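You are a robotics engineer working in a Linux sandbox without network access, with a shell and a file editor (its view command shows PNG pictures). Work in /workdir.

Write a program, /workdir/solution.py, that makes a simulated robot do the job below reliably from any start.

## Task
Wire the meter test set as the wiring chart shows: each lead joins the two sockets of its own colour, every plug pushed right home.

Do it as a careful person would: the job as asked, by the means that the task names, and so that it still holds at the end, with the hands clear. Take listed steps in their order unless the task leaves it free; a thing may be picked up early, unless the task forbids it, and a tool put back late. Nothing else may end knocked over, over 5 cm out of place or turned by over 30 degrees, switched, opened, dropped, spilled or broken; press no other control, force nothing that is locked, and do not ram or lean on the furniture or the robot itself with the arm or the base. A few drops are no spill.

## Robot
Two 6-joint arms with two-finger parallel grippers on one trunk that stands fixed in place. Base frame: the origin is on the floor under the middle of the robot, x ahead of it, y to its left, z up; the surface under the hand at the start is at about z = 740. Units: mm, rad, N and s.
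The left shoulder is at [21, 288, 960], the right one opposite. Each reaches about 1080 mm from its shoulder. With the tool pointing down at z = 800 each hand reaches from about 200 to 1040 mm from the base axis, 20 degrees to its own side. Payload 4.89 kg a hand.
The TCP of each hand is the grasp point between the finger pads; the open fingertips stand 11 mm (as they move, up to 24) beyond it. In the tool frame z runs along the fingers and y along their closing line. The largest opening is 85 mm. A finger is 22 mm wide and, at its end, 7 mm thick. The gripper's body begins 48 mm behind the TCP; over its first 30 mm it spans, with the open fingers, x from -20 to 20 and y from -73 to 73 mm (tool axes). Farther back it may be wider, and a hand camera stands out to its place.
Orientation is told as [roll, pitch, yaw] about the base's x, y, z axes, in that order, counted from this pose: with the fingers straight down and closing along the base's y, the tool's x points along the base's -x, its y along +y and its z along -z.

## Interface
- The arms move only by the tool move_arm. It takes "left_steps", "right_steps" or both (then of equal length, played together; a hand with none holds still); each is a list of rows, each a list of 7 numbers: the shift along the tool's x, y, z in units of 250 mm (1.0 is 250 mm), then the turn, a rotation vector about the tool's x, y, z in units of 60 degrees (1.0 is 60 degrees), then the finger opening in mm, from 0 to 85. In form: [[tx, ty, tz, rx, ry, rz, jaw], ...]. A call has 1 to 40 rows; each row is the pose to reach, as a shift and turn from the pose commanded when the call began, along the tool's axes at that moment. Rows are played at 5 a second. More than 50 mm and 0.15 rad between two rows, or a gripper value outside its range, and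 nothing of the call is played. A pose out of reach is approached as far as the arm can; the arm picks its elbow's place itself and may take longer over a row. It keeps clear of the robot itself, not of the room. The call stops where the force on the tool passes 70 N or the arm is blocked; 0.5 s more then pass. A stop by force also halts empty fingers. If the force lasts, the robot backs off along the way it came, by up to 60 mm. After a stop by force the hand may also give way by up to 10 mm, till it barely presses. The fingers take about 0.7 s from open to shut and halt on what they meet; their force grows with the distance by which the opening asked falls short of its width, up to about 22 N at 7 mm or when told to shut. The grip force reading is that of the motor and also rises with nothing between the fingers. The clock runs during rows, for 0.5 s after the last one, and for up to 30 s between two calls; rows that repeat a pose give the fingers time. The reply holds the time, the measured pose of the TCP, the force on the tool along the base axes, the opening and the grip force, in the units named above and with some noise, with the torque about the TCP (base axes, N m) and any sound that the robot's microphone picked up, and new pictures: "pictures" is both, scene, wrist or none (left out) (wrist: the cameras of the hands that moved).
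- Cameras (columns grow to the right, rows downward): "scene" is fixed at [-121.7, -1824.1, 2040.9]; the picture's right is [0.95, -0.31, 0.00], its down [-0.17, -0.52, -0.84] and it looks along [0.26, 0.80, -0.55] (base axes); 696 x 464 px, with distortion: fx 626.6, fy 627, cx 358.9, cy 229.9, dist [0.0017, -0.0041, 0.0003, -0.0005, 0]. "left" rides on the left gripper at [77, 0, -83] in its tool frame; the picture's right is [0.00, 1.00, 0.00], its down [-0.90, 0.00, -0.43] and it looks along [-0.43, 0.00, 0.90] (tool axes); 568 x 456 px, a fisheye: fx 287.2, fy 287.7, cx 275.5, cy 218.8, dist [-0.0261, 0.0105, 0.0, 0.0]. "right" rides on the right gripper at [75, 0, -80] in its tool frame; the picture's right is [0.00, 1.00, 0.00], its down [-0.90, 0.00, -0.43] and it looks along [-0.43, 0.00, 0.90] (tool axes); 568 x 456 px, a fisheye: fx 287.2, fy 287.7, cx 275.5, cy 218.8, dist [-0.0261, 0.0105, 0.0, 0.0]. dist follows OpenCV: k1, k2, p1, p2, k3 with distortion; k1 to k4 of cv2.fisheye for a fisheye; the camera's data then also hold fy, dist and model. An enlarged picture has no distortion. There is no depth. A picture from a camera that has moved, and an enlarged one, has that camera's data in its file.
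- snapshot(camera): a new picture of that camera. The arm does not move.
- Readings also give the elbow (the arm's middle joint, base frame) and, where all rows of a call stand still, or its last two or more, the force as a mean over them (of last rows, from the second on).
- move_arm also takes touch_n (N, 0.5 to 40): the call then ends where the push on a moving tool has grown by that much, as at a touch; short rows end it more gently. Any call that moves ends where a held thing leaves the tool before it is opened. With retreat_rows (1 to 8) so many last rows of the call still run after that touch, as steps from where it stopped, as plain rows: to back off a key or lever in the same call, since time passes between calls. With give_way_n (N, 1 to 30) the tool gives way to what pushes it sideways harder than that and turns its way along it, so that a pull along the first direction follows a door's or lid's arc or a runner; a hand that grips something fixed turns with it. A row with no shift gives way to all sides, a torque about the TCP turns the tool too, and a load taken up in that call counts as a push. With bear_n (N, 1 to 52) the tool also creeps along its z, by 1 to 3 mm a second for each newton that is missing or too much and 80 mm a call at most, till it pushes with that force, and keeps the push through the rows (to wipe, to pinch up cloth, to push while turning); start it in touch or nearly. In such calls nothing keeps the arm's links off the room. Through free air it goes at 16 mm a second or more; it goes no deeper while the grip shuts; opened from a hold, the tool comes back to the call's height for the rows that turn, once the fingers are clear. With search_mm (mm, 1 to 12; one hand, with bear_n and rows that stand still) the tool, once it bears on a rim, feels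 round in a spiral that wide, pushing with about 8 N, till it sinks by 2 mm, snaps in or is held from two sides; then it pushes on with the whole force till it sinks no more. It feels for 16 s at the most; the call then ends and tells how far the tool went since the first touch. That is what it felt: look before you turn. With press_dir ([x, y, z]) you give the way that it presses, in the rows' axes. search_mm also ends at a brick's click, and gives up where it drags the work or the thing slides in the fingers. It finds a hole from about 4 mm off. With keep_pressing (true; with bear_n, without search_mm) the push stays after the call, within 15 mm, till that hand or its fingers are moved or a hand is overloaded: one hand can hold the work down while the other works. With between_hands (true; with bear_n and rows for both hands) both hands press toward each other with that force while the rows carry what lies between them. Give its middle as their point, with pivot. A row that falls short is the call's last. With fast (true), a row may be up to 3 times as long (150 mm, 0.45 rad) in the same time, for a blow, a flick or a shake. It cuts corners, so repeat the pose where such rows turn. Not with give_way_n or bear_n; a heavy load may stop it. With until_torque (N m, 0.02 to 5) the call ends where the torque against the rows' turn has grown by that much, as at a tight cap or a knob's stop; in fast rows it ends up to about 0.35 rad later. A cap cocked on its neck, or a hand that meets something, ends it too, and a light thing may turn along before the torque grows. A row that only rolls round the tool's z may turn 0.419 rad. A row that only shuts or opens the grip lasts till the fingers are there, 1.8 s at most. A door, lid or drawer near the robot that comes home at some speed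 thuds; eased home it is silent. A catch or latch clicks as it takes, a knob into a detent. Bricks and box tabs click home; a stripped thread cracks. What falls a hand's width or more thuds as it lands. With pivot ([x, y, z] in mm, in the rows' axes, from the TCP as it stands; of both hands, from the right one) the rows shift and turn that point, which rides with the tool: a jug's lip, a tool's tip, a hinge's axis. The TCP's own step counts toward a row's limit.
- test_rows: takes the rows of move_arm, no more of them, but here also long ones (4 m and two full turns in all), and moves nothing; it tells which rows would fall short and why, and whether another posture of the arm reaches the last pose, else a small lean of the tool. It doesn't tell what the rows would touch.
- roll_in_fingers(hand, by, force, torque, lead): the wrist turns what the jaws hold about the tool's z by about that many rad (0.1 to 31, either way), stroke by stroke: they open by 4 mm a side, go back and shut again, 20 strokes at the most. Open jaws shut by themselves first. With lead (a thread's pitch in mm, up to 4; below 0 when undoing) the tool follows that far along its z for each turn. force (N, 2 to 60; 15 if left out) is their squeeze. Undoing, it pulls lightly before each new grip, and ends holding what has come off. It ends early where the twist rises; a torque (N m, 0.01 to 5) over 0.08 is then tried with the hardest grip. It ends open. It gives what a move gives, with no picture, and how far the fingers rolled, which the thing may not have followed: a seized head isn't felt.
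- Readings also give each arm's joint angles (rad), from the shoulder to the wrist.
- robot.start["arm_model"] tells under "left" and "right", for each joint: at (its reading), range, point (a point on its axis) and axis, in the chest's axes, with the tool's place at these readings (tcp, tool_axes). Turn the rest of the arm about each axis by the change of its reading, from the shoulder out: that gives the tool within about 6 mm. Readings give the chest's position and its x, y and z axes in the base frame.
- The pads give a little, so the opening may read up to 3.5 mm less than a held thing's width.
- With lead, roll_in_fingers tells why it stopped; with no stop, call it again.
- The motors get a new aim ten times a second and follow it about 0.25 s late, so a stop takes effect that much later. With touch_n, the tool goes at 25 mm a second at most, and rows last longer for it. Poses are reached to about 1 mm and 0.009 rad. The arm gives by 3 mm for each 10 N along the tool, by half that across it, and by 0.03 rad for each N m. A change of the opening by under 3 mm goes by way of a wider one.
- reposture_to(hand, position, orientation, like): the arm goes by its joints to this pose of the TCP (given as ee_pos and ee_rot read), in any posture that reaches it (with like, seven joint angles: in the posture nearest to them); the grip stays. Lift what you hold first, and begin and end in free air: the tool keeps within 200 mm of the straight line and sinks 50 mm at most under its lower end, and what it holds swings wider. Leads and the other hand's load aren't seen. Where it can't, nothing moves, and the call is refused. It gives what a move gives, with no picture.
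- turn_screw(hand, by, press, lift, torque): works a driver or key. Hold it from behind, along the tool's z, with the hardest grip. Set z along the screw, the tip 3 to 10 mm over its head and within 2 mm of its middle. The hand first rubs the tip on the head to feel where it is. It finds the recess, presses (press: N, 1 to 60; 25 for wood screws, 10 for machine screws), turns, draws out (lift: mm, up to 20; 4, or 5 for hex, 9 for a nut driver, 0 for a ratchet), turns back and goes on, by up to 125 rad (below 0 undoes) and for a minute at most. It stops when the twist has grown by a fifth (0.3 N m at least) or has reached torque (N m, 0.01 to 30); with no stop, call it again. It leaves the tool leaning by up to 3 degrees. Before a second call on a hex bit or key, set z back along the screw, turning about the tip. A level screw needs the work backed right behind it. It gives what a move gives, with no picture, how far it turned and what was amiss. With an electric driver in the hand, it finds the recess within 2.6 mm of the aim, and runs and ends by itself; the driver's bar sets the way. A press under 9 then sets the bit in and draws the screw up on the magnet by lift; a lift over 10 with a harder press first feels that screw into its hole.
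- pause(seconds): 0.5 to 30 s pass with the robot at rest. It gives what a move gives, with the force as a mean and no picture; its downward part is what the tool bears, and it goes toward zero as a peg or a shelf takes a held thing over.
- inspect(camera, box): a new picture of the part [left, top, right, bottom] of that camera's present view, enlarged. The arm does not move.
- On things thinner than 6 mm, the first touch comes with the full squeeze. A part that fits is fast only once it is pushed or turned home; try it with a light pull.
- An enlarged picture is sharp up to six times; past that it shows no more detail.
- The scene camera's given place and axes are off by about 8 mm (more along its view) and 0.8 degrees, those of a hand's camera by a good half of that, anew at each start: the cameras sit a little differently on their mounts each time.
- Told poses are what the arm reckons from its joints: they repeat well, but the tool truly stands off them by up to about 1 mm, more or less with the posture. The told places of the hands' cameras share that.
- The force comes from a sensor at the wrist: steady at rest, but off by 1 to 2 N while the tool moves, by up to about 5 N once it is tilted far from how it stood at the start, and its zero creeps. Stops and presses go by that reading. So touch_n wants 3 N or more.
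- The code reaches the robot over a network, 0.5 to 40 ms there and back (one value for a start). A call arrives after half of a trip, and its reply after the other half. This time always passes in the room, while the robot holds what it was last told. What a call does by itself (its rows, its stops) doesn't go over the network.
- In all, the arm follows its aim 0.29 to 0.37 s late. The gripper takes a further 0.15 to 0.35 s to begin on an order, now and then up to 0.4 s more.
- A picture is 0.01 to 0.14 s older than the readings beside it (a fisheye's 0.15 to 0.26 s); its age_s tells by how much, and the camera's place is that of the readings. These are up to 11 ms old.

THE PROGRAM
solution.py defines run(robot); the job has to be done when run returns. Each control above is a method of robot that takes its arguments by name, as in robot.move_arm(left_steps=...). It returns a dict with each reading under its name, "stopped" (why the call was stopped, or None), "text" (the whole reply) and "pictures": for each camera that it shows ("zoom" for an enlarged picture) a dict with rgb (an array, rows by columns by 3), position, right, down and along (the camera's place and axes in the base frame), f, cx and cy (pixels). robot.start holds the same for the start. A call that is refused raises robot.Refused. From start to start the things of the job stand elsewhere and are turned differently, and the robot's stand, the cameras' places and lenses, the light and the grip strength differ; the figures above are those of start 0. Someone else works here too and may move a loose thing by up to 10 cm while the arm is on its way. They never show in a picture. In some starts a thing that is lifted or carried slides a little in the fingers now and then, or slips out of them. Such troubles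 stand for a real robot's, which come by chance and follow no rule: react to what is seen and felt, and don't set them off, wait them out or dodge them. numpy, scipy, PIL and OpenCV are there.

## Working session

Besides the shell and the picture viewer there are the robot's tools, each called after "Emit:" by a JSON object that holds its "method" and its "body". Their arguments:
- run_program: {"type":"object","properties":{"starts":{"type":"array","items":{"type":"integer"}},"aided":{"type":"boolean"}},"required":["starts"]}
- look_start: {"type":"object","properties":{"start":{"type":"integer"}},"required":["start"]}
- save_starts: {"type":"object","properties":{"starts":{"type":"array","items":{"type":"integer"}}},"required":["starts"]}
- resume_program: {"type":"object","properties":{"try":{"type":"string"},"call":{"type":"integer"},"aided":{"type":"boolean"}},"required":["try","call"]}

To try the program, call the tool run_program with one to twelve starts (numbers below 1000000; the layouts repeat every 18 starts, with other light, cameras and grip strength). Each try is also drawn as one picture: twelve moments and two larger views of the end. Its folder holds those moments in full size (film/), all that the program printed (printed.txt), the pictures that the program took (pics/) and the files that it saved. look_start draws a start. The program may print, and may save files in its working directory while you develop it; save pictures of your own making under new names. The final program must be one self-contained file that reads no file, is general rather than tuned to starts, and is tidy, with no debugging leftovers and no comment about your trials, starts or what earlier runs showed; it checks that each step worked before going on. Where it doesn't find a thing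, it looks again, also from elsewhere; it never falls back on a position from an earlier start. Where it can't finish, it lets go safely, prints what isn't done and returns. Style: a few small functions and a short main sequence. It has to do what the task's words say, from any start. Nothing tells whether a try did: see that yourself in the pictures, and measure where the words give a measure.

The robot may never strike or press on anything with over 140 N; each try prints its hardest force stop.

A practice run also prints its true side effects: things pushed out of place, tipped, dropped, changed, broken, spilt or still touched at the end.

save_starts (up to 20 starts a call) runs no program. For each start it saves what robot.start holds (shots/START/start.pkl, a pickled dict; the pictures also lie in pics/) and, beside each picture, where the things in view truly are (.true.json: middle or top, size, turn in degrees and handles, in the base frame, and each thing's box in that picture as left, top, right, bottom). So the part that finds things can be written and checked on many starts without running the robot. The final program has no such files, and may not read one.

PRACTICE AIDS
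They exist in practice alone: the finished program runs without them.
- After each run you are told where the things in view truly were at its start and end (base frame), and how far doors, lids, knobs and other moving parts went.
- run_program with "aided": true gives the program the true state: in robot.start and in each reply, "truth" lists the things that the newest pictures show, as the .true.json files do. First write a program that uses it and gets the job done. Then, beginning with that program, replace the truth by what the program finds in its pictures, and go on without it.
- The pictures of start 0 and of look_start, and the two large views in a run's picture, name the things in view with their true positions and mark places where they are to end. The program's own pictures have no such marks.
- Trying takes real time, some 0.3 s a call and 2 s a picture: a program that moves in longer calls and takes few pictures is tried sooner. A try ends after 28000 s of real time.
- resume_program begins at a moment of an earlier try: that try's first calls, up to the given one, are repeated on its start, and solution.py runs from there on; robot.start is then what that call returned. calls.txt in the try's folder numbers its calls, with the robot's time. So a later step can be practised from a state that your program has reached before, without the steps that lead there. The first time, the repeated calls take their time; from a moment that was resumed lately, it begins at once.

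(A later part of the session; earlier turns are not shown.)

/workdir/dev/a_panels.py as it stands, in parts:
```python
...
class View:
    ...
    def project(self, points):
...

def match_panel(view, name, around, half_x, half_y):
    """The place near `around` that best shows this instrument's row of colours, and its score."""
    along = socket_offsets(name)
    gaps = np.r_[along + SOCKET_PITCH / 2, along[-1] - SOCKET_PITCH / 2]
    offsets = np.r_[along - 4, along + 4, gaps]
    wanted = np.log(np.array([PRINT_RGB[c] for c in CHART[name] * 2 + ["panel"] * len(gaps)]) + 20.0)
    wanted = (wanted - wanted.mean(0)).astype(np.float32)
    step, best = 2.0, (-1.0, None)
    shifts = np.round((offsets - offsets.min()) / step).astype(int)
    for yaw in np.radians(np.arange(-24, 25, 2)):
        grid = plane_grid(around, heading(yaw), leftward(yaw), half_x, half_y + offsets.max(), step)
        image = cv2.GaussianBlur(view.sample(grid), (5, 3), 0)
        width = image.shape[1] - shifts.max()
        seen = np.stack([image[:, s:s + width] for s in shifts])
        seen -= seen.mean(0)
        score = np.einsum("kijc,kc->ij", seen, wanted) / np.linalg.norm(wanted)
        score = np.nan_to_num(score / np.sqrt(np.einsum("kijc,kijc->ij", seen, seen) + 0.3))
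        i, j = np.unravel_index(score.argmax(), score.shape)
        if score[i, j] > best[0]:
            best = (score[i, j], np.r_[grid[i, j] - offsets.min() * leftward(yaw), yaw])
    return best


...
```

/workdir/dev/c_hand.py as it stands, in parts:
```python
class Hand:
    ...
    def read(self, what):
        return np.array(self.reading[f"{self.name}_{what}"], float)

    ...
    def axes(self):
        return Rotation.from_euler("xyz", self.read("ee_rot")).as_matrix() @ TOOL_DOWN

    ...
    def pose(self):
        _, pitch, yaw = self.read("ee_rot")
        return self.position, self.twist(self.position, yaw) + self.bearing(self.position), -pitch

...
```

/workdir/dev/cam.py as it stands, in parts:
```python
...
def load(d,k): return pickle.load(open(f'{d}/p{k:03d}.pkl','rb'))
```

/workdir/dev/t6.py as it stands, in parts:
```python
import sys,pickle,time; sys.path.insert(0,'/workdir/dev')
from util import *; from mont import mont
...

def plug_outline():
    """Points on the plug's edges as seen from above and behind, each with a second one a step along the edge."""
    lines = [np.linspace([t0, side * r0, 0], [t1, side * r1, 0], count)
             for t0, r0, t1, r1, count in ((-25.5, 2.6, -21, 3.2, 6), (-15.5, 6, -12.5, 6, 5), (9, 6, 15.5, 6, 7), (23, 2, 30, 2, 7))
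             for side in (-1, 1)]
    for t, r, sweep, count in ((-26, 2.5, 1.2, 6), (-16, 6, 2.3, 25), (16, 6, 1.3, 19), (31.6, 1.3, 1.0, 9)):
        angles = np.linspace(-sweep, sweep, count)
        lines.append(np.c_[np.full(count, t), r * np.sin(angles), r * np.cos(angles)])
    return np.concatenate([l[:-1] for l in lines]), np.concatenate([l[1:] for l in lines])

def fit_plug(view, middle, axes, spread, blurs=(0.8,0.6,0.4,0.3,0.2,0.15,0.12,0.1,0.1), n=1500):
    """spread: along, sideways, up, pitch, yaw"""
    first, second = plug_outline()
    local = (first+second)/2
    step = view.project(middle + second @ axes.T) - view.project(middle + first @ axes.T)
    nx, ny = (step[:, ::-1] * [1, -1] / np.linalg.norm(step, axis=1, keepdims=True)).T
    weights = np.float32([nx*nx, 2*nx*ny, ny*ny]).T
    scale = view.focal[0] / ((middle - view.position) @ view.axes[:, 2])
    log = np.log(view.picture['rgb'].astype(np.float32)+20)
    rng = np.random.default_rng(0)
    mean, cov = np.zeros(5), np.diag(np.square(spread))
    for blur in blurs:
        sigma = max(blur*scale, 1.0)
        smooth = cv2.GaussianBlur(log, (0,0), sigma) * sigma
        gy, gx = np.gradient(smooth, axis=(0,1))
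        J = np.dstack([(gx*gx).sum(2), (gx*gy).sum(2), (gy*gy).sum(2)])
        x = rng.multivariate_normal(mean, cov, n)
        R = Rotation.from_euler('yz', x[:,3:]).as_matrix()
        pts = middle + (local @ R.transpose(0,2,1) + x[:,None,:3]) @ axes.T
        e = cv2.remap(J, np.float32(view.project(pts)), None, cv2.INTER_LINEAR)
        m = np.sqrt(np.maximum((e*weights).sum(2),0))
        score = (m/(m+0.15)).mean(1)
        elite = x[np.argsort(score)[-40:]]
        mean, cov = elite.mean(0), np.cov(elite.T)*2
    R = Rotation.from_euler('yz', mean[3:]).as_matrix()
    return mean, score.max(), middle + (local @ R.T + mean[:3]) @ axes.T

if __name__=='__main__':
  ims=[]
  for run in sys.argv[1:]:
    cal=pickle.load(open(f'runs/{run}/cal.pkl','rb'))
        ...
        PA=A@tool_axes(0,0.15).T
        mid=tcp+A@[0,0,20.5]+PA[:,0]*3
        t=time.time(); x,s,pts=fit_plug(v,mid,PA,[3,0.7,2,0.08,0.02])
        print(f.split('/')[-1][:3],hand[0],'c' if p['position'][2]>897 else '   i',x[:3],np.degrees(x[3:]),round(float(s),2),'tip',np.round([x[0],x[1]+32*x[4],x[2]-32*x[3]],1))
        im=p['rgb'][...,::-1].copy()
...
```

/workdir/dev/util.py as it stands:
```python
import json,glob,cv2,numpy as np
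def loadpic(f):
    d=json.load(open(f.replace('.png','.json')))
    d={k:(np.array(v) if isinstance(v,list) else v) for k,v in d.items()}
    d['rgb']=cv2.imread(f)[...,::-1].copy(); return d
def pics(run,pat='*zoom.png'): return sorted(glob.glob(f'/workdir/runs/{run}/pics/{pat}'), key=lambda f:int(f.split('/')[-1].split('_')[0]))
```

View /workdir/v/m.png

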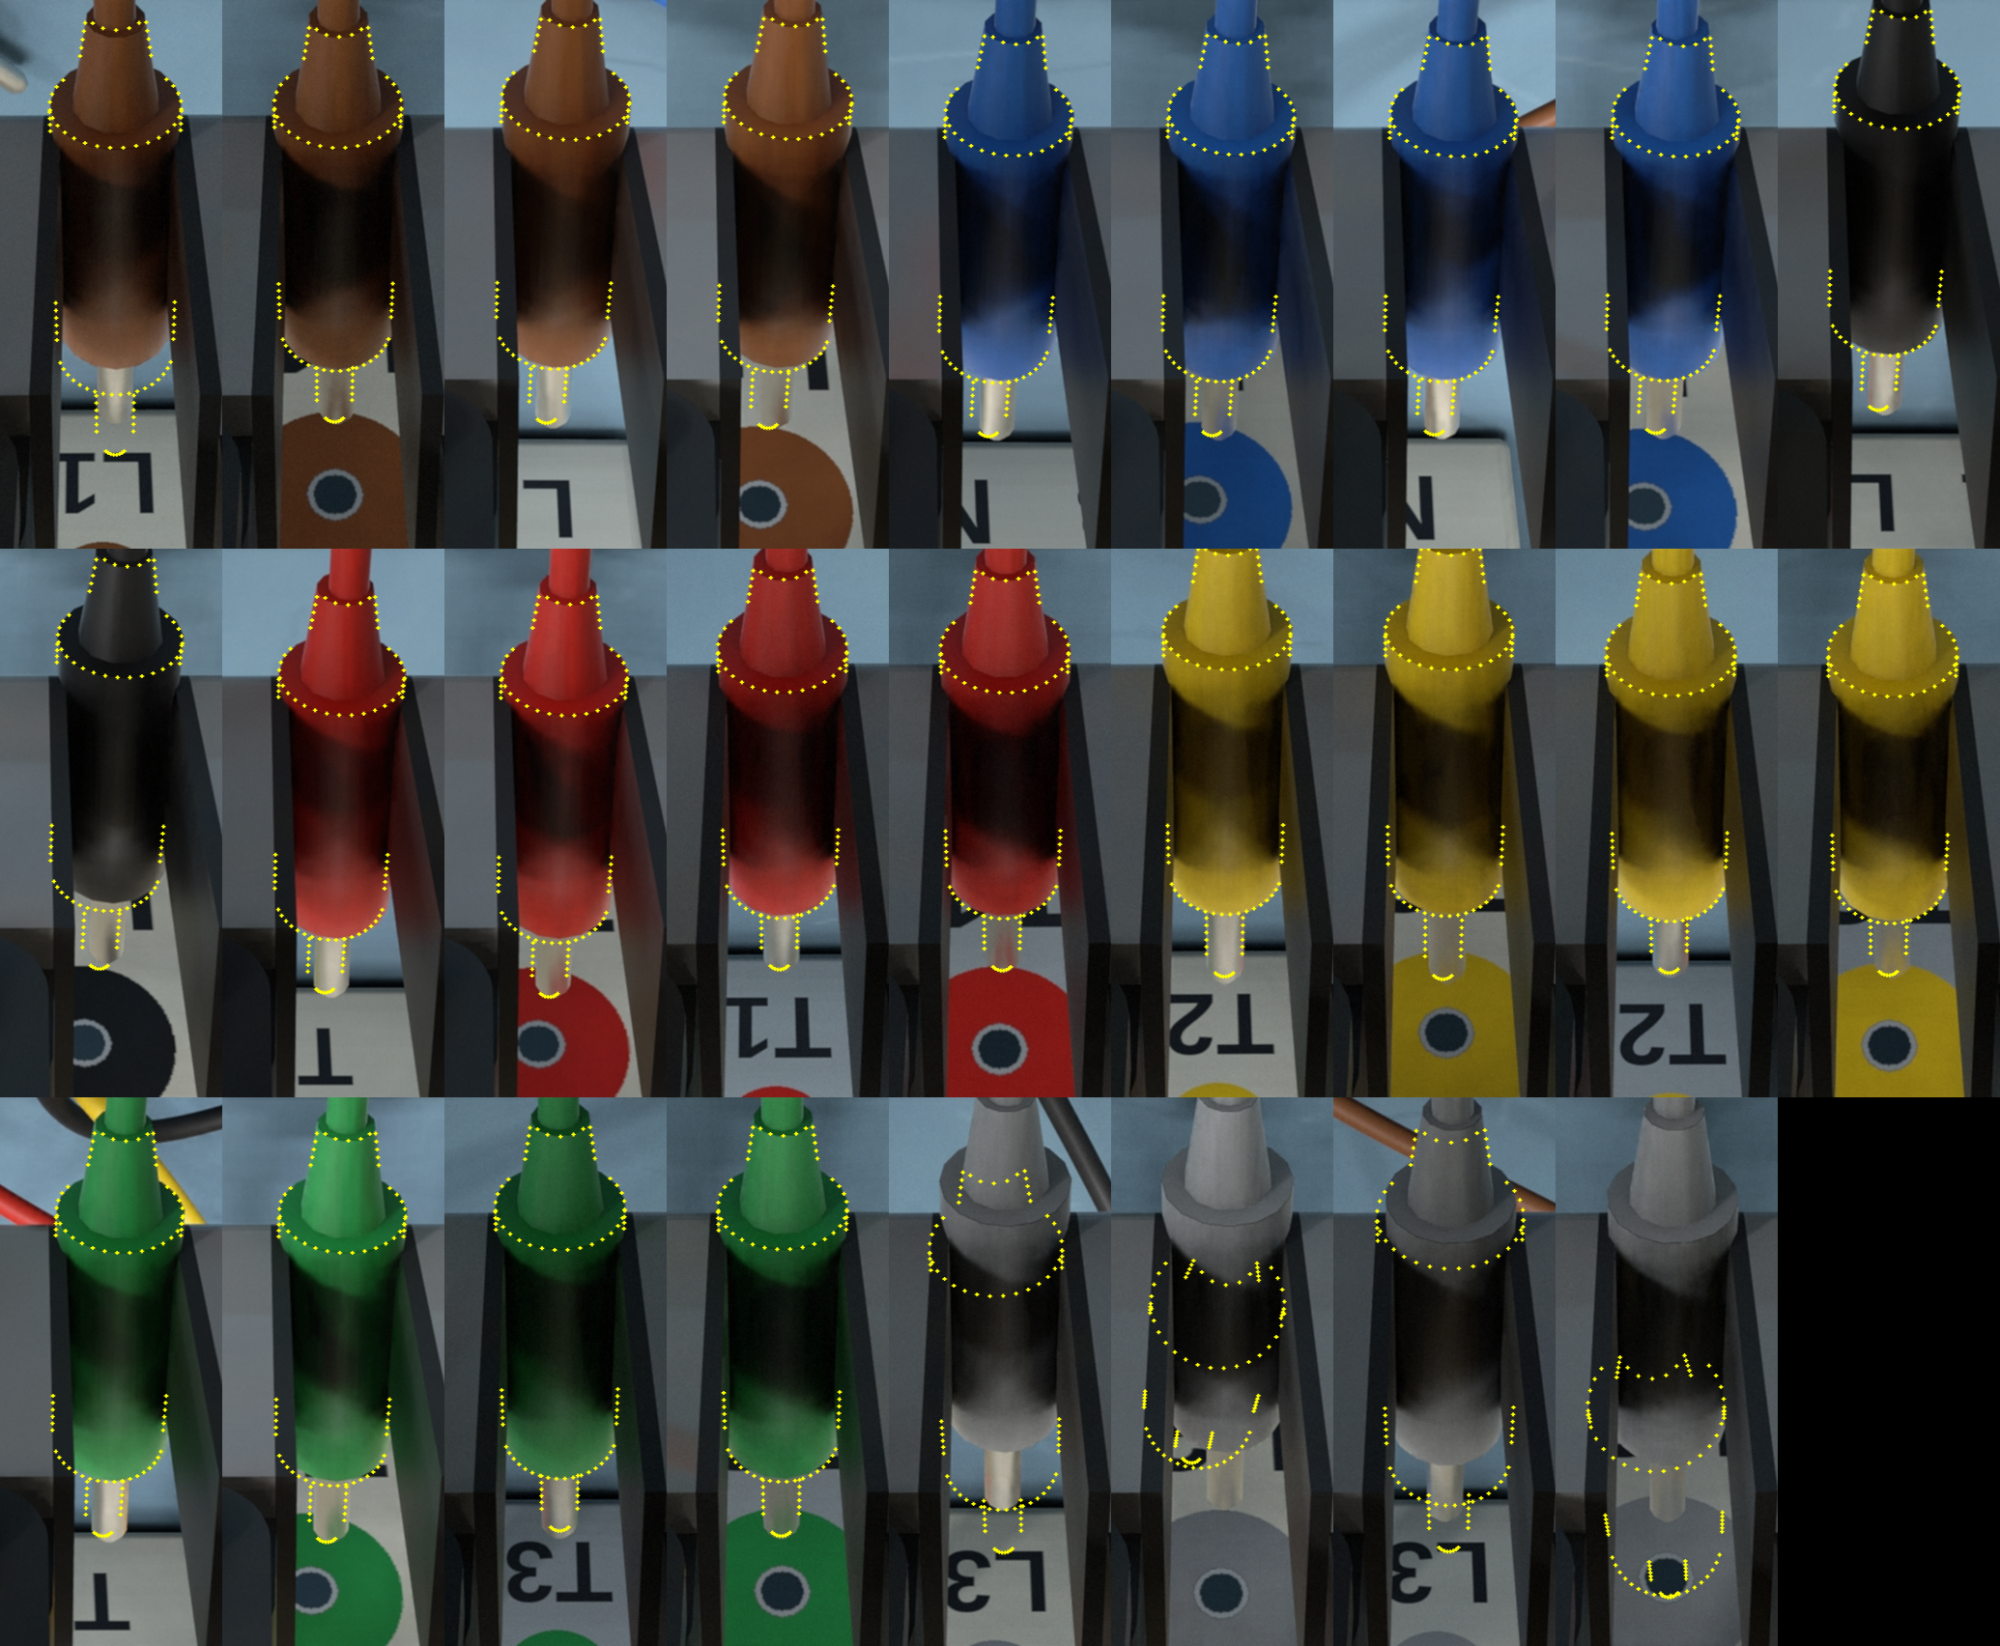

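```bash
cd /workdir && python3 - <<'EOF'
s=open('dev/t6.py').read()
a=s.index('def plug_outline'); b=s.index("if __name__")
s=s[:a]+'''def plug_outline():
    """Short strokes along the plug's edges as seen from above and behind: their starts and ends."""
    lines = [np.linspace([t0, side * r0, 0], [t1, side * r1, 0], count) for side in (-1, 1)
             for t0, r0, t1, r1, count in ((-25.5, 2.6, -21, 3.2, 6), (-15.5, 6, -12.5, 6, 3), (24, 1.9, 30, 1.9, 7))]
    for t, r, sweep, count in ((-26, 2.5, 1.2, 7), (-16, 6, 2.3, 29), (16, 6, 1.1, 19), (31.8, 1.3, 1.0, 7)):
        angles = np.linspace(-sweep, sweep, count)
        lines.append(np.c_[np.full(count, t), r * np.sin(angles), r * np.cos(angles)])
    return np.concatenate([l[:-1] for l in lines]), np.concatenate([l[1:] for l in lines])

def edge_field(view):
    """Thin edges, each as the cosine and sine of twice its direction."""
    smooth = cv2.GaussianBlur(np.log(view.picture['rgb'].astype(np.float32)+20), (0,0), SIG)
    gy, gx = np.gradient(smooth, axis=(0,1))
    thin = cv2.Canny(np.int16(gx*1e4), np.int16(gy*1e4), LOW, HIGH, L2gradient=True) > 0
    doubled = ((gx + 1j*gy)**2).sum(2)
    doubled = thin * doubled / (np.abs(doubled) + C**2)
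    return np.float32(np.dstack([doubled.real, doubled.imag]))
SIG,LOW,HIGH,C=1.3,60,100,0.012
def fit_plug(view, middle, axes, spread):
    """spread: along, sideways, up, pitch, yaw"""
    first, second = plug_outline()
    local = (first+second)/2
    stroke = (view.project(middle + second @ axes.T) - view.project(middle + first @ axes.T)) @ [1, 1j]
    wanted = -(stroke / np.abs(stroke))**2
    wanted = np.float32([wanted.real, wanted.imag]).T
    scale = view.focal[0] / ((middle - view.position) @ view.axes[:, 2])
    edges = edge_field(view)
    rng = np.random.default_rng(0)
    x = rng.normal(0, spread, (8000, 5))
    for blur in np.geomspace(0.35, 0.12, 9):
        sigma = max(blur*scale, 1.0)
        field = cv2.GaussianBlur(edges, (0,0), sigma) * sigma * 2.5
        R = Rotation.from_euler('yz', x[:,3:]).as_matrix()
        pts = middle + (local @ R.transpose(0,2,1) + x[:,None,:3]) @ axes.T
        e = cv2.remap(field, np.float32(view.project(pts)), None, cv2.INTER_LINEAR)
        score = np.clip((e*wanted).sum(2), 0, 1).mean(1)
        best = x[np.argsort(score)[-40:]]
        a, b, c = best[rng.integers(40, size=(3, 1000))]
        x = np.r_[best, a + (b - c) * rng.uniform(0, 1, (1000, 1)) + rng.normal(0, spread, (1000, 5)) * blur / 8]
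    mean = best[-10:].mean(0)
    R = Rotation.from_euler('yz', mean[3:]).as_matrix()
    return mean, score.max(), middle + (local @ R.T + mean[:3]) @ axes.T

'''+s[b:]
s=s.replace("[3,0.7,2,0.08,0.02])","[3,0.7,2.5,0.08,0.01])").replace("A@[0,0,20.5]","A@[0,0,22]")
s=s.replace("print(f.split('/')[-1][:3],hand[0],'c' if p['position'][2]>897 else '   i',x[:3],np.degrees(x[3:]),round(float(s),2),'tip',np.round([x[0],x[1]+32*x[4],x[2]-32*x[3]],1))",
"print(('\\n'+f.split('/')[-1][:3]+hand[0]) if p['position'][2]>897 else ' |','h%.1f p%.1f s%.2f'%(x[2],np.degrees(x[3]),s),'tip %.1f %.1f %.1f'%(x[0],x[1]+32*x[4],x[2]-32*x[3]),end='')")
open('dev/t6.py','w').write(s)
EOF
python3 dev/t6.py 008_start14 008_start5 008_start13 008_start0
```

```text
052r h-1.5 p1.1 s0.76 tip -0.9 0.4 -2.1 | h-1.6 p0.9 s0.74 tip -0.7 0.4 -2.2
076l h-0.6 p0.7 s0.73 tip -2.0 1.5 -1.0 | h-0.8 p0.5 s0.70 tip -1.9 1.6 -1.1
098l h-0.2 p0.6 s0.69 tip -0.5 1.8 -0.5 | h-0.2 p0.6 s0.70 tip -0.5 1.7 -0.5
121l h-0.3 p1.0 s0.73 tip -0.3 1.7 -0.9 | h-0.4 p0.9 s0.72 tip -0.2 1.8 -1.0
142l h-2.6 p0.9 s0.74 tip -1.6 1.6 -3.2 | h-2.7 p0.8 s0.70 tip -1.5 1.6 -3.2
178l h-0.4 p0.3 s0.69 tip 1.2 1.8 -0.5 | h-0.3 p0.3 s0.70 tip 1.1 1.7 -0.5
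200r h-1.5 p0.6 s0.72 tip -1.3 0.4 -1.9 | h-1.5 p0.5 s0.71 tip -1.3 0.4 -1.8
221r h-2.4 p-4.2 s0.71 tip -1.6 0.4 -0.1 | h-2.4 p-4.0 s0.70 tip -1.6 0.2 -0.2
241r h-1.3 p0.2 s0.75 tip -1.0 0.4 -1.4 | h-1.4 p-0.1 s0.72 tip -0.8 0.2 -1.4
263l h0.1 p0.1 s0.68 tip -0.5 1.8 0.1 | h0.1 p0.0 s0.70 tip -0.5 1.9 0.1
285r h-0.8 p-1.1 s0.70 tip -0.5 0.4 -0.2 | h-1.0 p-1.2 s0.72 tip -0.2 0.3 -0.4
305r h-1.4 p0.7 s0.73 tip -3.3 0.2 -1.8 | h-1.3 p0.8 s0.70 tip -3.5 0.1 -1.7
325r h-1.2 p0.7 s0.70 tip -1.5 0.2 -1.5 | h-1.5 p0.5 s0.65 tip -1.2 -0.1 -1.7
053l h0.3 p0.7 s0.75 tip -1.0 -0.5 -0.1 | h-0.1 p0.3 s0.75 tip -0.4 -0.6 -0.3
076l h-0.8 p0.7 s0.69 tip -1.3 -0.8 -1.2 | h-1.2 p0.5 s0.71 tip -0.9 -1.0 -1.4
099l h0.2 p0.1 s0.71 tip 0.3 -0.5 0.1 | h0.5 p0.3 s0.68 tip -0.1 -0.6 0.3
122l h-0.1 p-5.9 s0.70 tip -1.4 -0.7 3.2 | h-0.2 p-6.1 s0.70 tip -1.4 -0.7 3.3
148l h0.6 p0.5 s0.74 tip -2.1 -0.9 0.4 | h0.6 p0.5 s0.75 tip -2.1 -0.9 0.4
182l h0.5 p0.6 s0.73 tip 1.0 -0.6 0.2 | h0.4 p0.5 s0.70 tip 1.2 -0.6 0.1
203l h0.4 p1.0 s0.77 tip -0.2 -0.7 -0.1 | h0.1 p0.7 s0.74 tip 0.2 -0.9 -0.3
224l h2.8 p-13.6 s0.22 tip -2.2 -0.8 10.4
236l h-0.3 p-0.2 s0.75 tip -1.3 -0.6 -0.2 | h-0.2 p-0.1 s0.71 tip -1.3 -0.8 -0.1
258r h-0.7 p0.8 s0.79 tip -4.0 0.2 -1.1 | h-0.6 p0.5 s0.73 tip -4.0 0.2 -0.9
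279l h0.3 p1.0 s0.74 tip -0.2 -0.5 -0.2 | h-0.5 p0.4 s0.68 tip 0.8 -0.7 -0.7
299l h0.8 p0.1 s0.69 tip -0.5 -0.7 0.8 | h0.7 p-0.0 s0.73 tip -0.5 -0.7 0.7
321r h-1.0 p0.6 s0.71 tip -1.5 -0.0 -1.4 | h-1.1 p0.5 s0.67 tip -1.4 0.1 -1.4
342l h0.9 p0.7 s0.73 tip -4.3 -1.0 0.5 | h1.0 p0.8 s0.68 tip -4.4 -1.0 0.6
052r h-0.2 p-0.7 s0.80 tip 0.2 0.4 0.2 | h-0.4 p-0.8 s0.81 tip 0.4 0.4 0.1
077l h0.4 p0.6 s0.70 tip -1.7 0.4 0.1 | h0.6 p0.5 s0.68 tip -1.7 0.6 0.3
099l h0.9 p0.2 s0.68 tip -1.0 0.6 0.7 | h0.7 p-0.0 s0.71 tip -0.7 0.6 0.7
121l h-2.0 p0.2 s0.68 tip -0.4 0.7 -2.0 | h-2.1 p0.1 s0.64 tip -0.2 0.8 -2.1
142l h0.6 p0.7 s0.67 tip -1.5 0.9 0.2 | h0.6 p0.7 s0.65 tip -1.4 0.6 0.2
177l h0.7 p0.7 s0.73 tip -1.8 0.9 0.4 | h0.7 p0.6 s0.65 tip -1.7 0.9 0.4
199l h1.4 p-1.3 s0.68 tip -1.7 0.9 2.1 | h1.4 p-1.3 s0.71 tip -1.7 0.8 2.1
239l h0.6 p-0.1 s0.72 tip -1.3 1.0 0.7 | h0.7 p-0.0 s0.67 tip -1.4 0.7 0.7
261r h-0.7 p1.2 s0.78 tip -0.0 0.5 -1.4 | h-1.2 p0.8 s0.77 tip 0.6 0.5 -1.7
281r h-0.3 p0.4 s0.76 tip -1.0 0.2 -0.5 | h-0.2 p0.5 s0.71 tip -1.0 0.2 -0.5
302r h-0.6 p-0.0 s0.72 tip -1.6 0.1 -0.5 | h0.0 p0.6 s0.69 tip -2.2 0.0 -0.3 | h-3.1 p-5.4 s0.24 tip -23.6 -1.5 -0.1
052r h-0.1 p0.8 s0.78 tip 0.4 0.1 -0.6 | h-0.2 p0.7 s0.78 tip 0.5 0.3 -0.5
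077l h0.4 p-0.5 s0.75 tip 0.7 0.6 0.7 | h0.2 p-0.7 s0.72 tip 0.9 0.7 0.7
099l h0.5 p0.7 s0.74 tip -0.3 0.9 0.1 | h0.2 p0.5 s0.74 tip 0.0 0.6 -0.1
121l h0.5 p-0.1 s0.69 tip -1.0 0.6 0.5 | h0.5 p0.0 s0.72 tip -1.1 0.6 0.5
142l h0.9 p-0.0 s0.77 tip -2.9 0.7 0.9 | h0.9 p-0.1 s0.74 tip -2.9 0.6 1.0
180l h0.3 p0.8 s0.74 tip -1.0 0.4 -0.2 | h0.2 p0.7 s0.70 tip -0.9 0.5 -0.1
202r h-0.2 p-0.2 s0.73 tip -1.3 0.0 -0.1 | h-0.4 p-0.4 s0.75 tip -1.1 0.1 -0.2
223r h-0.3 p0.7 s0.76 tip 0.4 0.0 -0.7 | h-0.5 p0.7 s0.73 tip 0.5 0.1 -0.8
244r h-3.8 p0.5 s0.26 tip 6.2 -2.0 -4.1
256r h-2.2 p4.5 s0.26 tip 5.3 -2.0 -4.7
268r h-3.5 p1.1 s0.26 tip 6.2 -2.0 -4.1 | h-9.7 p-11.8 s0.31 tip 9.6 -1.7 -3.1 | h-3.4 p-8.9 s0.32 tip 1.6 1.5 1.5
310r h-2.3 p4.6 s0.29 tip 5.5 -2.1 -4.9 | h-10.3 p-12.8 s0.33 tip 10.3 -1.8 -3.1
335r h-0.1 p1.6 s0.75 tip -2.9 0.0 -1.0 | h0.4 p1.9 s0.73 tip -3.3 -0.1 -0.7
355r h0.0 p1.6 s0.70 tip -0.0 -0.2 -0.8 | h-0.2 p1.5 s0.72 tip 0.2 -0.1 -1.00.23997831344604492
```

```bash
cd /workdir
cat > dev/t7.py <<'EOF'
import sys,pickle,time; sys.path.insert(0,'/workdir/dev')
from util import *; from mont import mont
fs=[]
for run in ('008_start0','008_start5','008_start13','008_start14'):
    for f in pics(run):
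        d=json.load(open(f.replace('.png','.json'))); z=d['position'][2]
        if (z>1070 and d['along'][2]<-.88) or (955<z<985 and int(f.split('/')[-1][:3])>40): fs.append(f)
print(len(fs), [len(pics(r,'*.png')) for r in ('004_start1','004_start10','004_start12','004_start2')])
H=np.zeros((200,360)); H2=np.zeros((200,300)); med=[]
for f in fs:
    rgb=cv2.GaussianBlur(cv2.imread(f)[...,::-1].astype(np.float32),(0,0),1.2)[100:500]
    b=np.median(rgb.reshape(-1,3),0); med.append(b)
    hsv=cv2.cvtColor(rgb/b*np.float32([0.44,0.58,0.68]),cv2.COLOR_RGB2HSV).reshape(-1,3)
    H+=np.histogram2d(hsv[:,1],hsv[:,0],[200,360],[[0,1],[0,360]])[0]
    H2+=np.histogram2d(hsv[:,1],hsv[:,2],[200,300],[[0,1],[0,1.5]])[0]
med=np.array(med); print(np.percentile(med/med[:,1:2],[0,10,50,90,100],axis=0).round(2), np.percentile(med[:,1],[0,50,100]))
def show(H,xs,step):
    im=cv2.applyColorMap(np.uint8(np.clip(np.log1p(H)/12,0,1)*255),cv2.COLORMAP_JET); im=cv2.resize(im,None,fx=2.5,fy=2.5,interpolation=0)
    for k in range(0,H.shape[1],20): cv2.putText(im,'%g'%round(k*step,2),(int(k*2.5),495),0,0.4,(255,255,255),1); cv2.line(im,(int(k*2.5),470),(int(k*2.5),500),(255,255,255))
    for k in range(0,200,20): cv2.putText(im,'%.1f'%(k/200),(0,int(k*2.5)+10),0,0.4,(255,255,255),1); cv2.line(im,(0,int(k*2.5)),(im.shape[1],int(k*2.5)),(160,160,160))
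    return im
cv2.imwrite('v/m.png',np.hstack([show(H,0,1),show(H2,0,0.005)]))
EOF
python3 dev/t7.py
```

```text
143 [11, 11, 11, 11]
[[0.71 1.   0.94]
 [0.77 1.   1.04]
 [0.81 1.   1.11]
 [0.87 1.   1.13]
 [1.01 1.   1.19]] [ 93.72648621 137.2484436  185.15072632]
```

View /workdir/v/m.png

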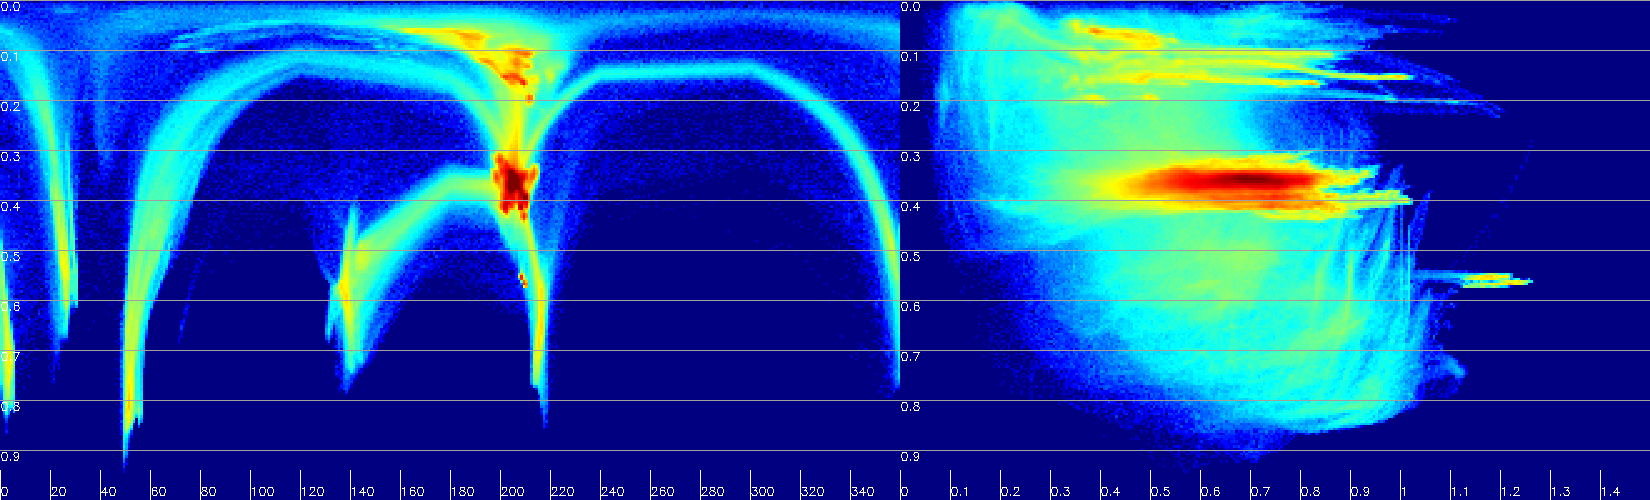

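```bash
mkdir -p /workdir/v2 && cd /workdir/v2 && cat > a_base.py <<'EOF'
"""Wires the meter test set: each lead joins the two sockets of its own colour.

Lengths are in mm and angles in rad, in the base frame. A hand's pose is [x, y, z, yaw, lean, roll].
A panel is [x, y, z, yaw]: the middle of its row of sockets and the way into them.
A plug's own frame starts at the middle of its barrel and has x along the pin.
"""
from collections import namedtuple
from itertools import product

import cv2
import numpy as np
from scipy.optimize import least_squares
from scipy.spatial.transform import Rotation

# The sockets of each instrument from left to right, as on the wiring chart.
CHART = {
    "source": ["brown", "black", "grey", "blue"],
    "meter": ["blue", "brown", "black", "grey", "red", "yellow", "green"],
    "load": ["green", "red", "yellow"],
}
ORDER = ["brown", "black", "yellow", "blue", "red", "green", "grey"]
PRINT_RGB = {"brown": (135, 78, 42), "black": (32, 32, 32), "grey": (140, 140, 142),
             "blue": (42, 95, 180), "red": (195, 38, 38), "yellow": (220, 190, 40),
             "green": (45, 145, 68), "panel": (180, 178, 170)}
BENCH_RGB = np.float32([0.44, 0.58, 0.68])
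# Ranges of hue (degrees), saturation, and lightness as a share of the bench's.
SHADES = {"bench": ((185, 225), (0.25, 0.47), (0, 9)), "blue": ((205, 232), (0.47, 1), (0.3, 9)),
          "green": ((120, 175), (0.33, 1), (0, 9)), "yellow": ((42, 100), (0.25, 1), (0.4, 9)),
          "brown": ((10, 36), (0.25, 1), (0, 9)), "red": ((-35, 10), (0.25, 1), (0, 9)),
          "black": ((-40, 320), (0, 0.25), (0, 0.58)), "grey": ((-40, 320), (0, 0.21), (0.66, 9))}

BENCH_Z, SOCKET_Z, CLEAR_Z, CARRY_Z = 740.0, 783.0, 890.0, 815.0
SOCKET_PITCH, DISC_RADIUS = 34.0, 11.0
PLUG_RADIUS, BARREL_END, PIN_TIP, TETHER = 6.0, 16.0, 32.0, 330.0
FINGER_REACH, PINCH_DEPTH, PINCH_BACK, LEAN = 24.0, 21.0, 4.0, 0.15
WRIST_OFFSET, MIN_SPAN, MAX_SPAN, MAX_TWIST = 134.0, 230.0, 890.0, 2.9

AHEAD, LEFT, UP = np.eye(3)
CUBE = np.array(list(product((-1.0, 1.0), repeat=3)))
TOOL_DOWN = np.diag([-1.0, 1.0, -1.0])

Socket = namedtuple("Socket", "instrument colour")
Find = namedtuple("Find", "score place yaw")
Box = namedtuple("Box", "middle yaw half")


# ---- Geometry

def heading(yaw):
    return np.array([np.cos(yaw), np.sin(yaw), 0.0])


def leftward(yaw):
    return heading(yaw + np.pi / 2)


def level_axes(yaw):
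    return np.array([heading(yaw), leftward(yaw), UP]).T


def tool_axes(yaw, lean, roll=0.0):
    """Fingers down, swung forward by lean and sideways by roll, the whole turned by yaw."""
    return Rotation.from_euler("yxz", [-lean, roll, yaw]).as_matrix() @ TOOL_DOWN


def posed(place, yaw=0.0, lean=0.0, roll=0.0, point=(0, 0, 0)):
    """The hand's pose that brings this point of the tool to the place."""
    return np.r_[place - tool_axes(yaw, lean, roll) @ point, yaw, lean, roll]


def shifted(pose, shift):
    return np.r_[pose[:3] + shift, pose[3:]]


def distance(a, b):
    return np.linalg.norm(a[..., :2] - b[..., :2], axis=-1)


def plane_grid(origin, first, second, half_first, half_second, step):
    a = np.arange(-half_first, half_first + step / 2, step)
    b = np.arange(-half_second, half_second + step / 2, step)
    return origin + a[:, None, None] * first + b[None, :, None] * second


def socket_offsets(name):
    count = len(CHART[name])
    return ((count - 1) / 2 - np.arange(count)) * SOCKET_PITCH


def socket_places(name, panel):
    return panel[:3] + socket_offsets(name)[:, None] * leftward(panel[3])


def panel_corners(name, panel):
    return panel[:3] + (CUBE * [10, socket_offsets(name)[0] + 30, 25]) @ level_axes(panel[3]).T


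class View:
    """A picture with its camera's pose, corrected by the mount's error (shift, turn)."""

    def __init__(self, picture, mount=np.zeros(6)):
        self.picture = picture
        told = np.array([picture[k] for k in ("right", "down", "along")], float).T
        self.position = np.array(picture["position"], float) + told @ mount[:3]
        self.axes = told @ Rotation.from_rotvec(mount[3:]).as_matrix()
        self.focal = np.array([picture["f"], picture.get("fy", picture["f"])])
        self.centre = np.array([picture["cx"], picture["cy"]])

    @cached_property
    def log_rgb(self):
        return np.log(self.picture["rgb"].astype(np.float32) + 20)

    @cached_property
    def edges(self):
        """Thin edges, each as the cosine and sine of twice the direction across it."""
        down, right = np.gradient(cv2.GaussianBlur(self.log_rgb, (0, 0), 1.3), axis=(0, 1))
        thin = cv2.Canny(np.int16(right * 1e4), np.int16(down * 1e4), 60, 100, L2gradient=True) > 0
        doubled = ((right + 1j * down) ** 2).sum(2)
        doubled = thin * doubled / (np.abs(doubled) + 0.012 ** 2)
        return np.float32(np.dstack([doubled.real, doubled.imag]))

    def project(self, points):
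        q = (np.asarray(points, float) - self.position) @ self.axes
        if self.picture.get("model") == "fisheye":
            off = np.maximum(np.hypot(q[..., 0], q[..., 1]), 1e-9)
            angle = np.arctan2(off, q[..., 2])
            scale = angle * np.polyval([*self.picture["dist"][3::-1], 1.0], angle ** 2) / off
        else:
            scale = 1 / np.maximum(q[..., 2], 1e-3)
        return q[..., :2] * scale[..., None] * self.focal + self.centre

    def sample(self, grid):
        """Log colours where this grid of points appears; NaN outside the picture."""
        pixels = np.float32(self.project(grid))
        return cv2.remap(self.log_rgb, pixels, None, cv2.INTER_LINEAR, borderValue=[np.nan] * 3)


EOF
sed -i 's/^from itertools import product/from functools import cached_property\nfrom itertools import product/' a_base.py
python3 - <<'EOF'
s=open('/workdir/dev/a_panels.py').read()
open('/workdir/v2/b_panels.py','w').write("# ---- Seeing the panels\n\n"+s[s.index('def match_panel'):].rstrip()+"\n\n\n")
EOF
cat > c_outline.py <<'EOF'
# ---- Fitting known outlines to the edges in a picture

def arc(x, y, radius, sweep, count):
    angles = np.linspace(-sweep, sweep, count)
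    return np.c_[np.full(count, x), y + radius * np.sin(angles), radius * np.cos(angles)]


def plug_outline(pin=True):
    """Boot, barrel's ends and pin, as they show from above and behind."""
    flanks = [(-25.5, 2.6, -21, 3.2, 6), (-15.5, 6, -12.5, 6, 3)]
    flanks += [(24, 1.9, 30, 1.9, 7)] if pin else [(-9, 5.5, 5, 5.5, 7)]
    lines = [np.linspace([x0, side * r0, 0], [x1, side * r1, 0], count)
             for x0, r0, x1, r1, count in flanks for side in (-1, 1)]
    lines += [arc(-26, 0, 2.5, 1.2, 7), arc(-16, 0, 6, 2.3, 29), arc(16, 0, 6, 1.1, 19)]
    return lines + [arc(31.8, 0, 1.3, 1.0, 7)] * pin


def fit_outline(view, lines, origin, axes, spread):
    """The score, shift and (pitch, yaw) of the outline's best match, by a search that narrows down.

    The shift and turn are in the outline's own axes; spread tells how far off each may be.
    """
    starts, ends = (np.concatenate([line[part] for line in lines]) for part in (slice(-1), slice(1, None)))
    strokes = (view.project(origin + ends @ axes.T) - view.project(origin + starts @ axes.T)) @ [1, 1j]
    wanted = -(strokes / np.abs(strokes)) ** 2
    pixels_per_mm = view.focal[0] / ((origin - view.position) @ view.axes[:, 2])
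    random = np.random.default_rng(0)
    guesses = random.normal(0, spread, (8000, 5))
    for blur in np.geomspace(0.35, 0.12, 9):
        sigma = max(blur * pixels_per_mm, 1.0)
        turns = Rotation.from_euler("yz", guesses[:, 3:]).as_matrix().transpose(0, 2, 1)
        points = origin + ((starts + ends) / 2 @ turns + guesses[:, None, :3]) @ axes.T
        edges = cv2.GaussianBlur(view.edges, (0, 0), sigma) * sigma * 2.5
        seen = cv2.remap(edges, np.float32(view.project(points)), None, cv2.INTER_LINEAR)
        scores = np.clip(seen[..., 0] * wanted.real + seen[..., 1] * wanted.imag, 0, 1).mean(1)
        best = guesses[np.argsort(scores)[-40:]]
        a, b, c = best[random.integers(40, size=(3, 1000))]
        jitter = random.normal(0, spread, (1000, 5)) * blur / 8
        guesses = np.r_[best, a + (b - c) * random.random((1000, 1)) + jitter]
    return scores.max(), best[-10:, :3].mean(0), best[-10:, 3:].mean(0)


def measure_panel(view, name, panel):
    """The panel's present pose, if the view shows it near the one given."""
    likeness, rough = match_panel(view, name, panel[:3], 24, 24)
    discs = [arc(0, y, DISC_RADIUS, np.pi, 21) for y in socket_offsets(name)]
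    start = panel if distance(rough, panel) < 8 else rough
    axes = level_axes(start[3])
    score, shift, (_, yaw) = fit_outline(view, discs, start[:3], axes, [2.5, 2, 0, 0, 0.02])
    return likeness, score, distance(rough, panel), start + np.r_[axes @ shift, yaw]


def seat_gap(view, place, yaw):
    """How far the plug in this socket stands out from home; None if no plug shows there."""
    middle, way = place - heading(yaw) * (BARREL_END + 3), heading(yaw)
    side = np.cross(view.position - middle, way)
    side /= np.linalg.norm(side)
    axes = np.array([way, side, np.cross(way, side)]).T
    score, shift, _ = fit_outline(view, plug_outline(pin=False), middle, axes, [5, 0.4, 0, 0, 0.02])
    return score, 3 - shift[0]


EOF
cat > t_seat.py <<'EOF'
import sys,pickle,time,re; sys.path.insert(0,'/workdir/dev')
from util import *; from mont import mont
exec(''.join(open(f'/workdir/v2/{n}.py').read() for n in ('a_base','b_panels','c_outline')))
np.set_printoptions(precision=1,suppress=True,linewidth=200)
for run in sys.argv[1:]:
    cal=pickle.load(open(f'/workdir/runs/{run}/cal.pkl','rb'))
    lines=[l for l in open(f'/workdir/runs/{run}/printed.txt',errors='ignore') if l.startswith('  depth')]
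    allp=pics(run); P=[loadpic(f) for f in allp]
    ins=[i for i,p in enumerate(P) if p['position'][2]<897 and p['f']>1000 and i>14 and P[i-1]['f']<1000 and P[i-1]['position'][2]<950 and i+1<len(P) and P[i+1]['position'][2]<950]
    for l,i in zip(lines,ins):
        hand='left' if '] l ' in l else 'right'
        pos=np.array(re.findall(r'\[([^\]]*)\]',l)[1].split(),float)
        name,k=min([(n,k) for n in CHART for k in range(len(CHART[n]))],key=lambda s:distance(socket_places(s[0],cal[hand]['panels'][s[0]])[s[1]],pos))
        pan=cal[hand]['panels'][name]; t=time.time()
        out=''
        for j in (i-1,i+1):
            v=View(P[j],cal[hand]['mount'])
            a,b,d,new=measure_panel(v,name,pan)
            out+=' | %.2f %.2f d%.0f %s'%(a,b,d,(new-pan)[[0,1,3]]*[1,1,57.3])
        s,g=seat_gap(v,socket_places(name,new)[k],new[3])
        print(allp[i+1].split('/')[-1][:3],hand[0],name[0],CHART[name][k][:4],'snap' if 'snap' in l else '----',out,'| seat %.2f gap %.1f'%(s,g))
print(time.time()-t)
EOF
python3 t_seat.py 008_start14 008_start5
```

```text
062 r m brow ----  | 0.00 0.13 d34 [-24.9   6.3 -19.3] | 0.00 0.09 d34 [-36.2 -10.  -29. ] | seat 0.19 gap -0.8
086 l s brow ----  | 0.72 0.13 d19 [11.  12.2 16.1] | 0.68 0.14 d13 [11.4  4.  16.8] | seat 0.30 gap -3.9
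109 l s blue snap  | 0.68 0.16 d26 [  7.9 -23.1  -3.9] | 0.67 0.18 d25 [ 19.3 -17.4 -24.2] | seat 0.24 gap -1.4
131 l m blue snap  | 0.00 0.07 d34 [-38.1  -8.8 -23.1] | 0.00 0.07 d34 [-30.7 -16.3 -24.8] | seat 0.28 gap 17.6
153 l m blac ----  | 0.00 0.10 d34 [-28.7 -14.8 -27.2] | 0.00 0.09 d34 [-35.1 -11.8 -28.1] | seat 0.19 gap -13.6
188 l m red snap  | 0.00 0.10 d34 [-28.6  -9.1 -27.1] | 0.00 0.11 d34 [-34.3 -14.6 -27.3] | seat 0.19 gap 0.4
210 r l red ----  | 0.81 0.38 d6 [1.1 0.5 0.2] | 0.97 0.82 d0 [-0.1  0.2 -0.1] | seat 0.63 gap 1.9
230 r m yell ----  | 0.00 0.11 d34 [-25.8 -13.2 -24.8] | 0.00 0.13 d34 [-21.8  -8.7 -28.8] | seat 0.25 gap -1.7
251 r l yell snap  | 0.85 0.51 d6 [ 0.9  0.3 -1.8] | 0.96 0.78 d4 [ 0.  -0.5 -0.5] | seat 0.70 gap -0.9
273 l m gree snap  | 0.00 0.08 d34 [-33.  -15.1 -23.5] | 0.00 0.10 d34 [-21.3 -19.8 -22.7] | seat 0.23 gap 12.5
295 r l gree snap  | 0.82 0.42 d6 [ 2.5  0.1 -2.2] | 0.97 0.73 d4 [ 0.3 -0.5 -0. ] | seat 0.69 gap -0.6
315 r m grey snap  | 0.00 0.12 d34 [-33.2 -16.5 -23.2] | 0.00 0.13 d34 [-34.9 -13.6 -21.2] | seat 0.24 gap -2.6
335 r s grey snap  | 0.88 0.43 d6 [0.4 0.1 0.2] | 0.96 0.80 d4 [-1.  -0.   0.2] | seat 0.55 gap -0.4
064 l m brow snap  | 0.00 0.08 d34 [-37.6  -8.6 -17.4] | 0.00 0.08 d34 [-37.7  -8.8 -16.3] | seat 0.23 gap 11.8
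087 l s brow ----  | 0.70 0.18 d18 [19.5  7.9 24.4] | 0.76 0.13 d12 [ 9.3  2.6 22.3] | seat 0.30 gap -10.0
110 l s blue snap  | 0.53 0.14 d34 [ 19.4 -30.  -10. ] | 0.73 0.20 d24 [ 21.6  -3.9 -20.4] | seat 0.33 gap 3.9
132 l m blue ----  | 0.00 0.08 d34 [-44.4 -10.5 -14.3] | 0.00 0.07 d34 [-33.   -9.3 -15.7] | seat 0.25 gap 31.4
158 l m blac snap  | 0.00 0.11 d34 [-26.8 -12.1 -16.3] | 0.00 0.10 d34 [-33.3 -10.1 -13.3] | seat 0.25 gap 12.3
192 l m red snap  | 0.00 0.11 d34 [-29.5 -18.1 -17.2] | 0.00 0.13 d34 [-31.  -12.2 -18.9] | seat 0.29 gap 13.5
213 l l red snap  | 0.84 0.37 d6 [ 1.6 -0.4  0.1] | 0.97 0.81 d4 [1.2 0.1 0.1] | seat 0.62 gap -0.4
246 l m yell snap  | 0.00 0.11 d34 [-37.2 -11.  -17.9] | 0.00 0.13 d34 [-31.3 -13.9 -15.5] | seat 0.22 gap 2.9
267 r l yell snap  | 0.82 0.54 d2 [ 0.6  0.3 -0.1] | 0.95 0.80 d3 [0.1 0.1 0.1] | seat 0.70 gap -0.2
289 l m gree ----  | 0.00 0.10 d34 [-26.3 -13.8 -18.5] | 0.00 0.10 d34 [-30.9 -14.3 -14.4] | seat 0.34 gap 0.9
309 l l gree snap  | 0.78 0.17 d25 [-20.5   2.6  23.3] | 0.97 0.70 d6 [ 0.9 -0.2  0.1] | seat 0.72 gap -0.2
331 r m grey snap  | 0.00 0.14 d34 [-35.9  -9.8 -17.3] | 0.03 0.18 d27 [ 18.6 -12.2  34.1] | seat 0.27 gap 28.4
352 l s grey snap  | 0.84 0.38 d11 [2.7 0.5 0.9] | 0.96 0.74 d4 [0.5 0.5 0.4] | seat 0.58 gap -0.0
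0.47316431999206543
```

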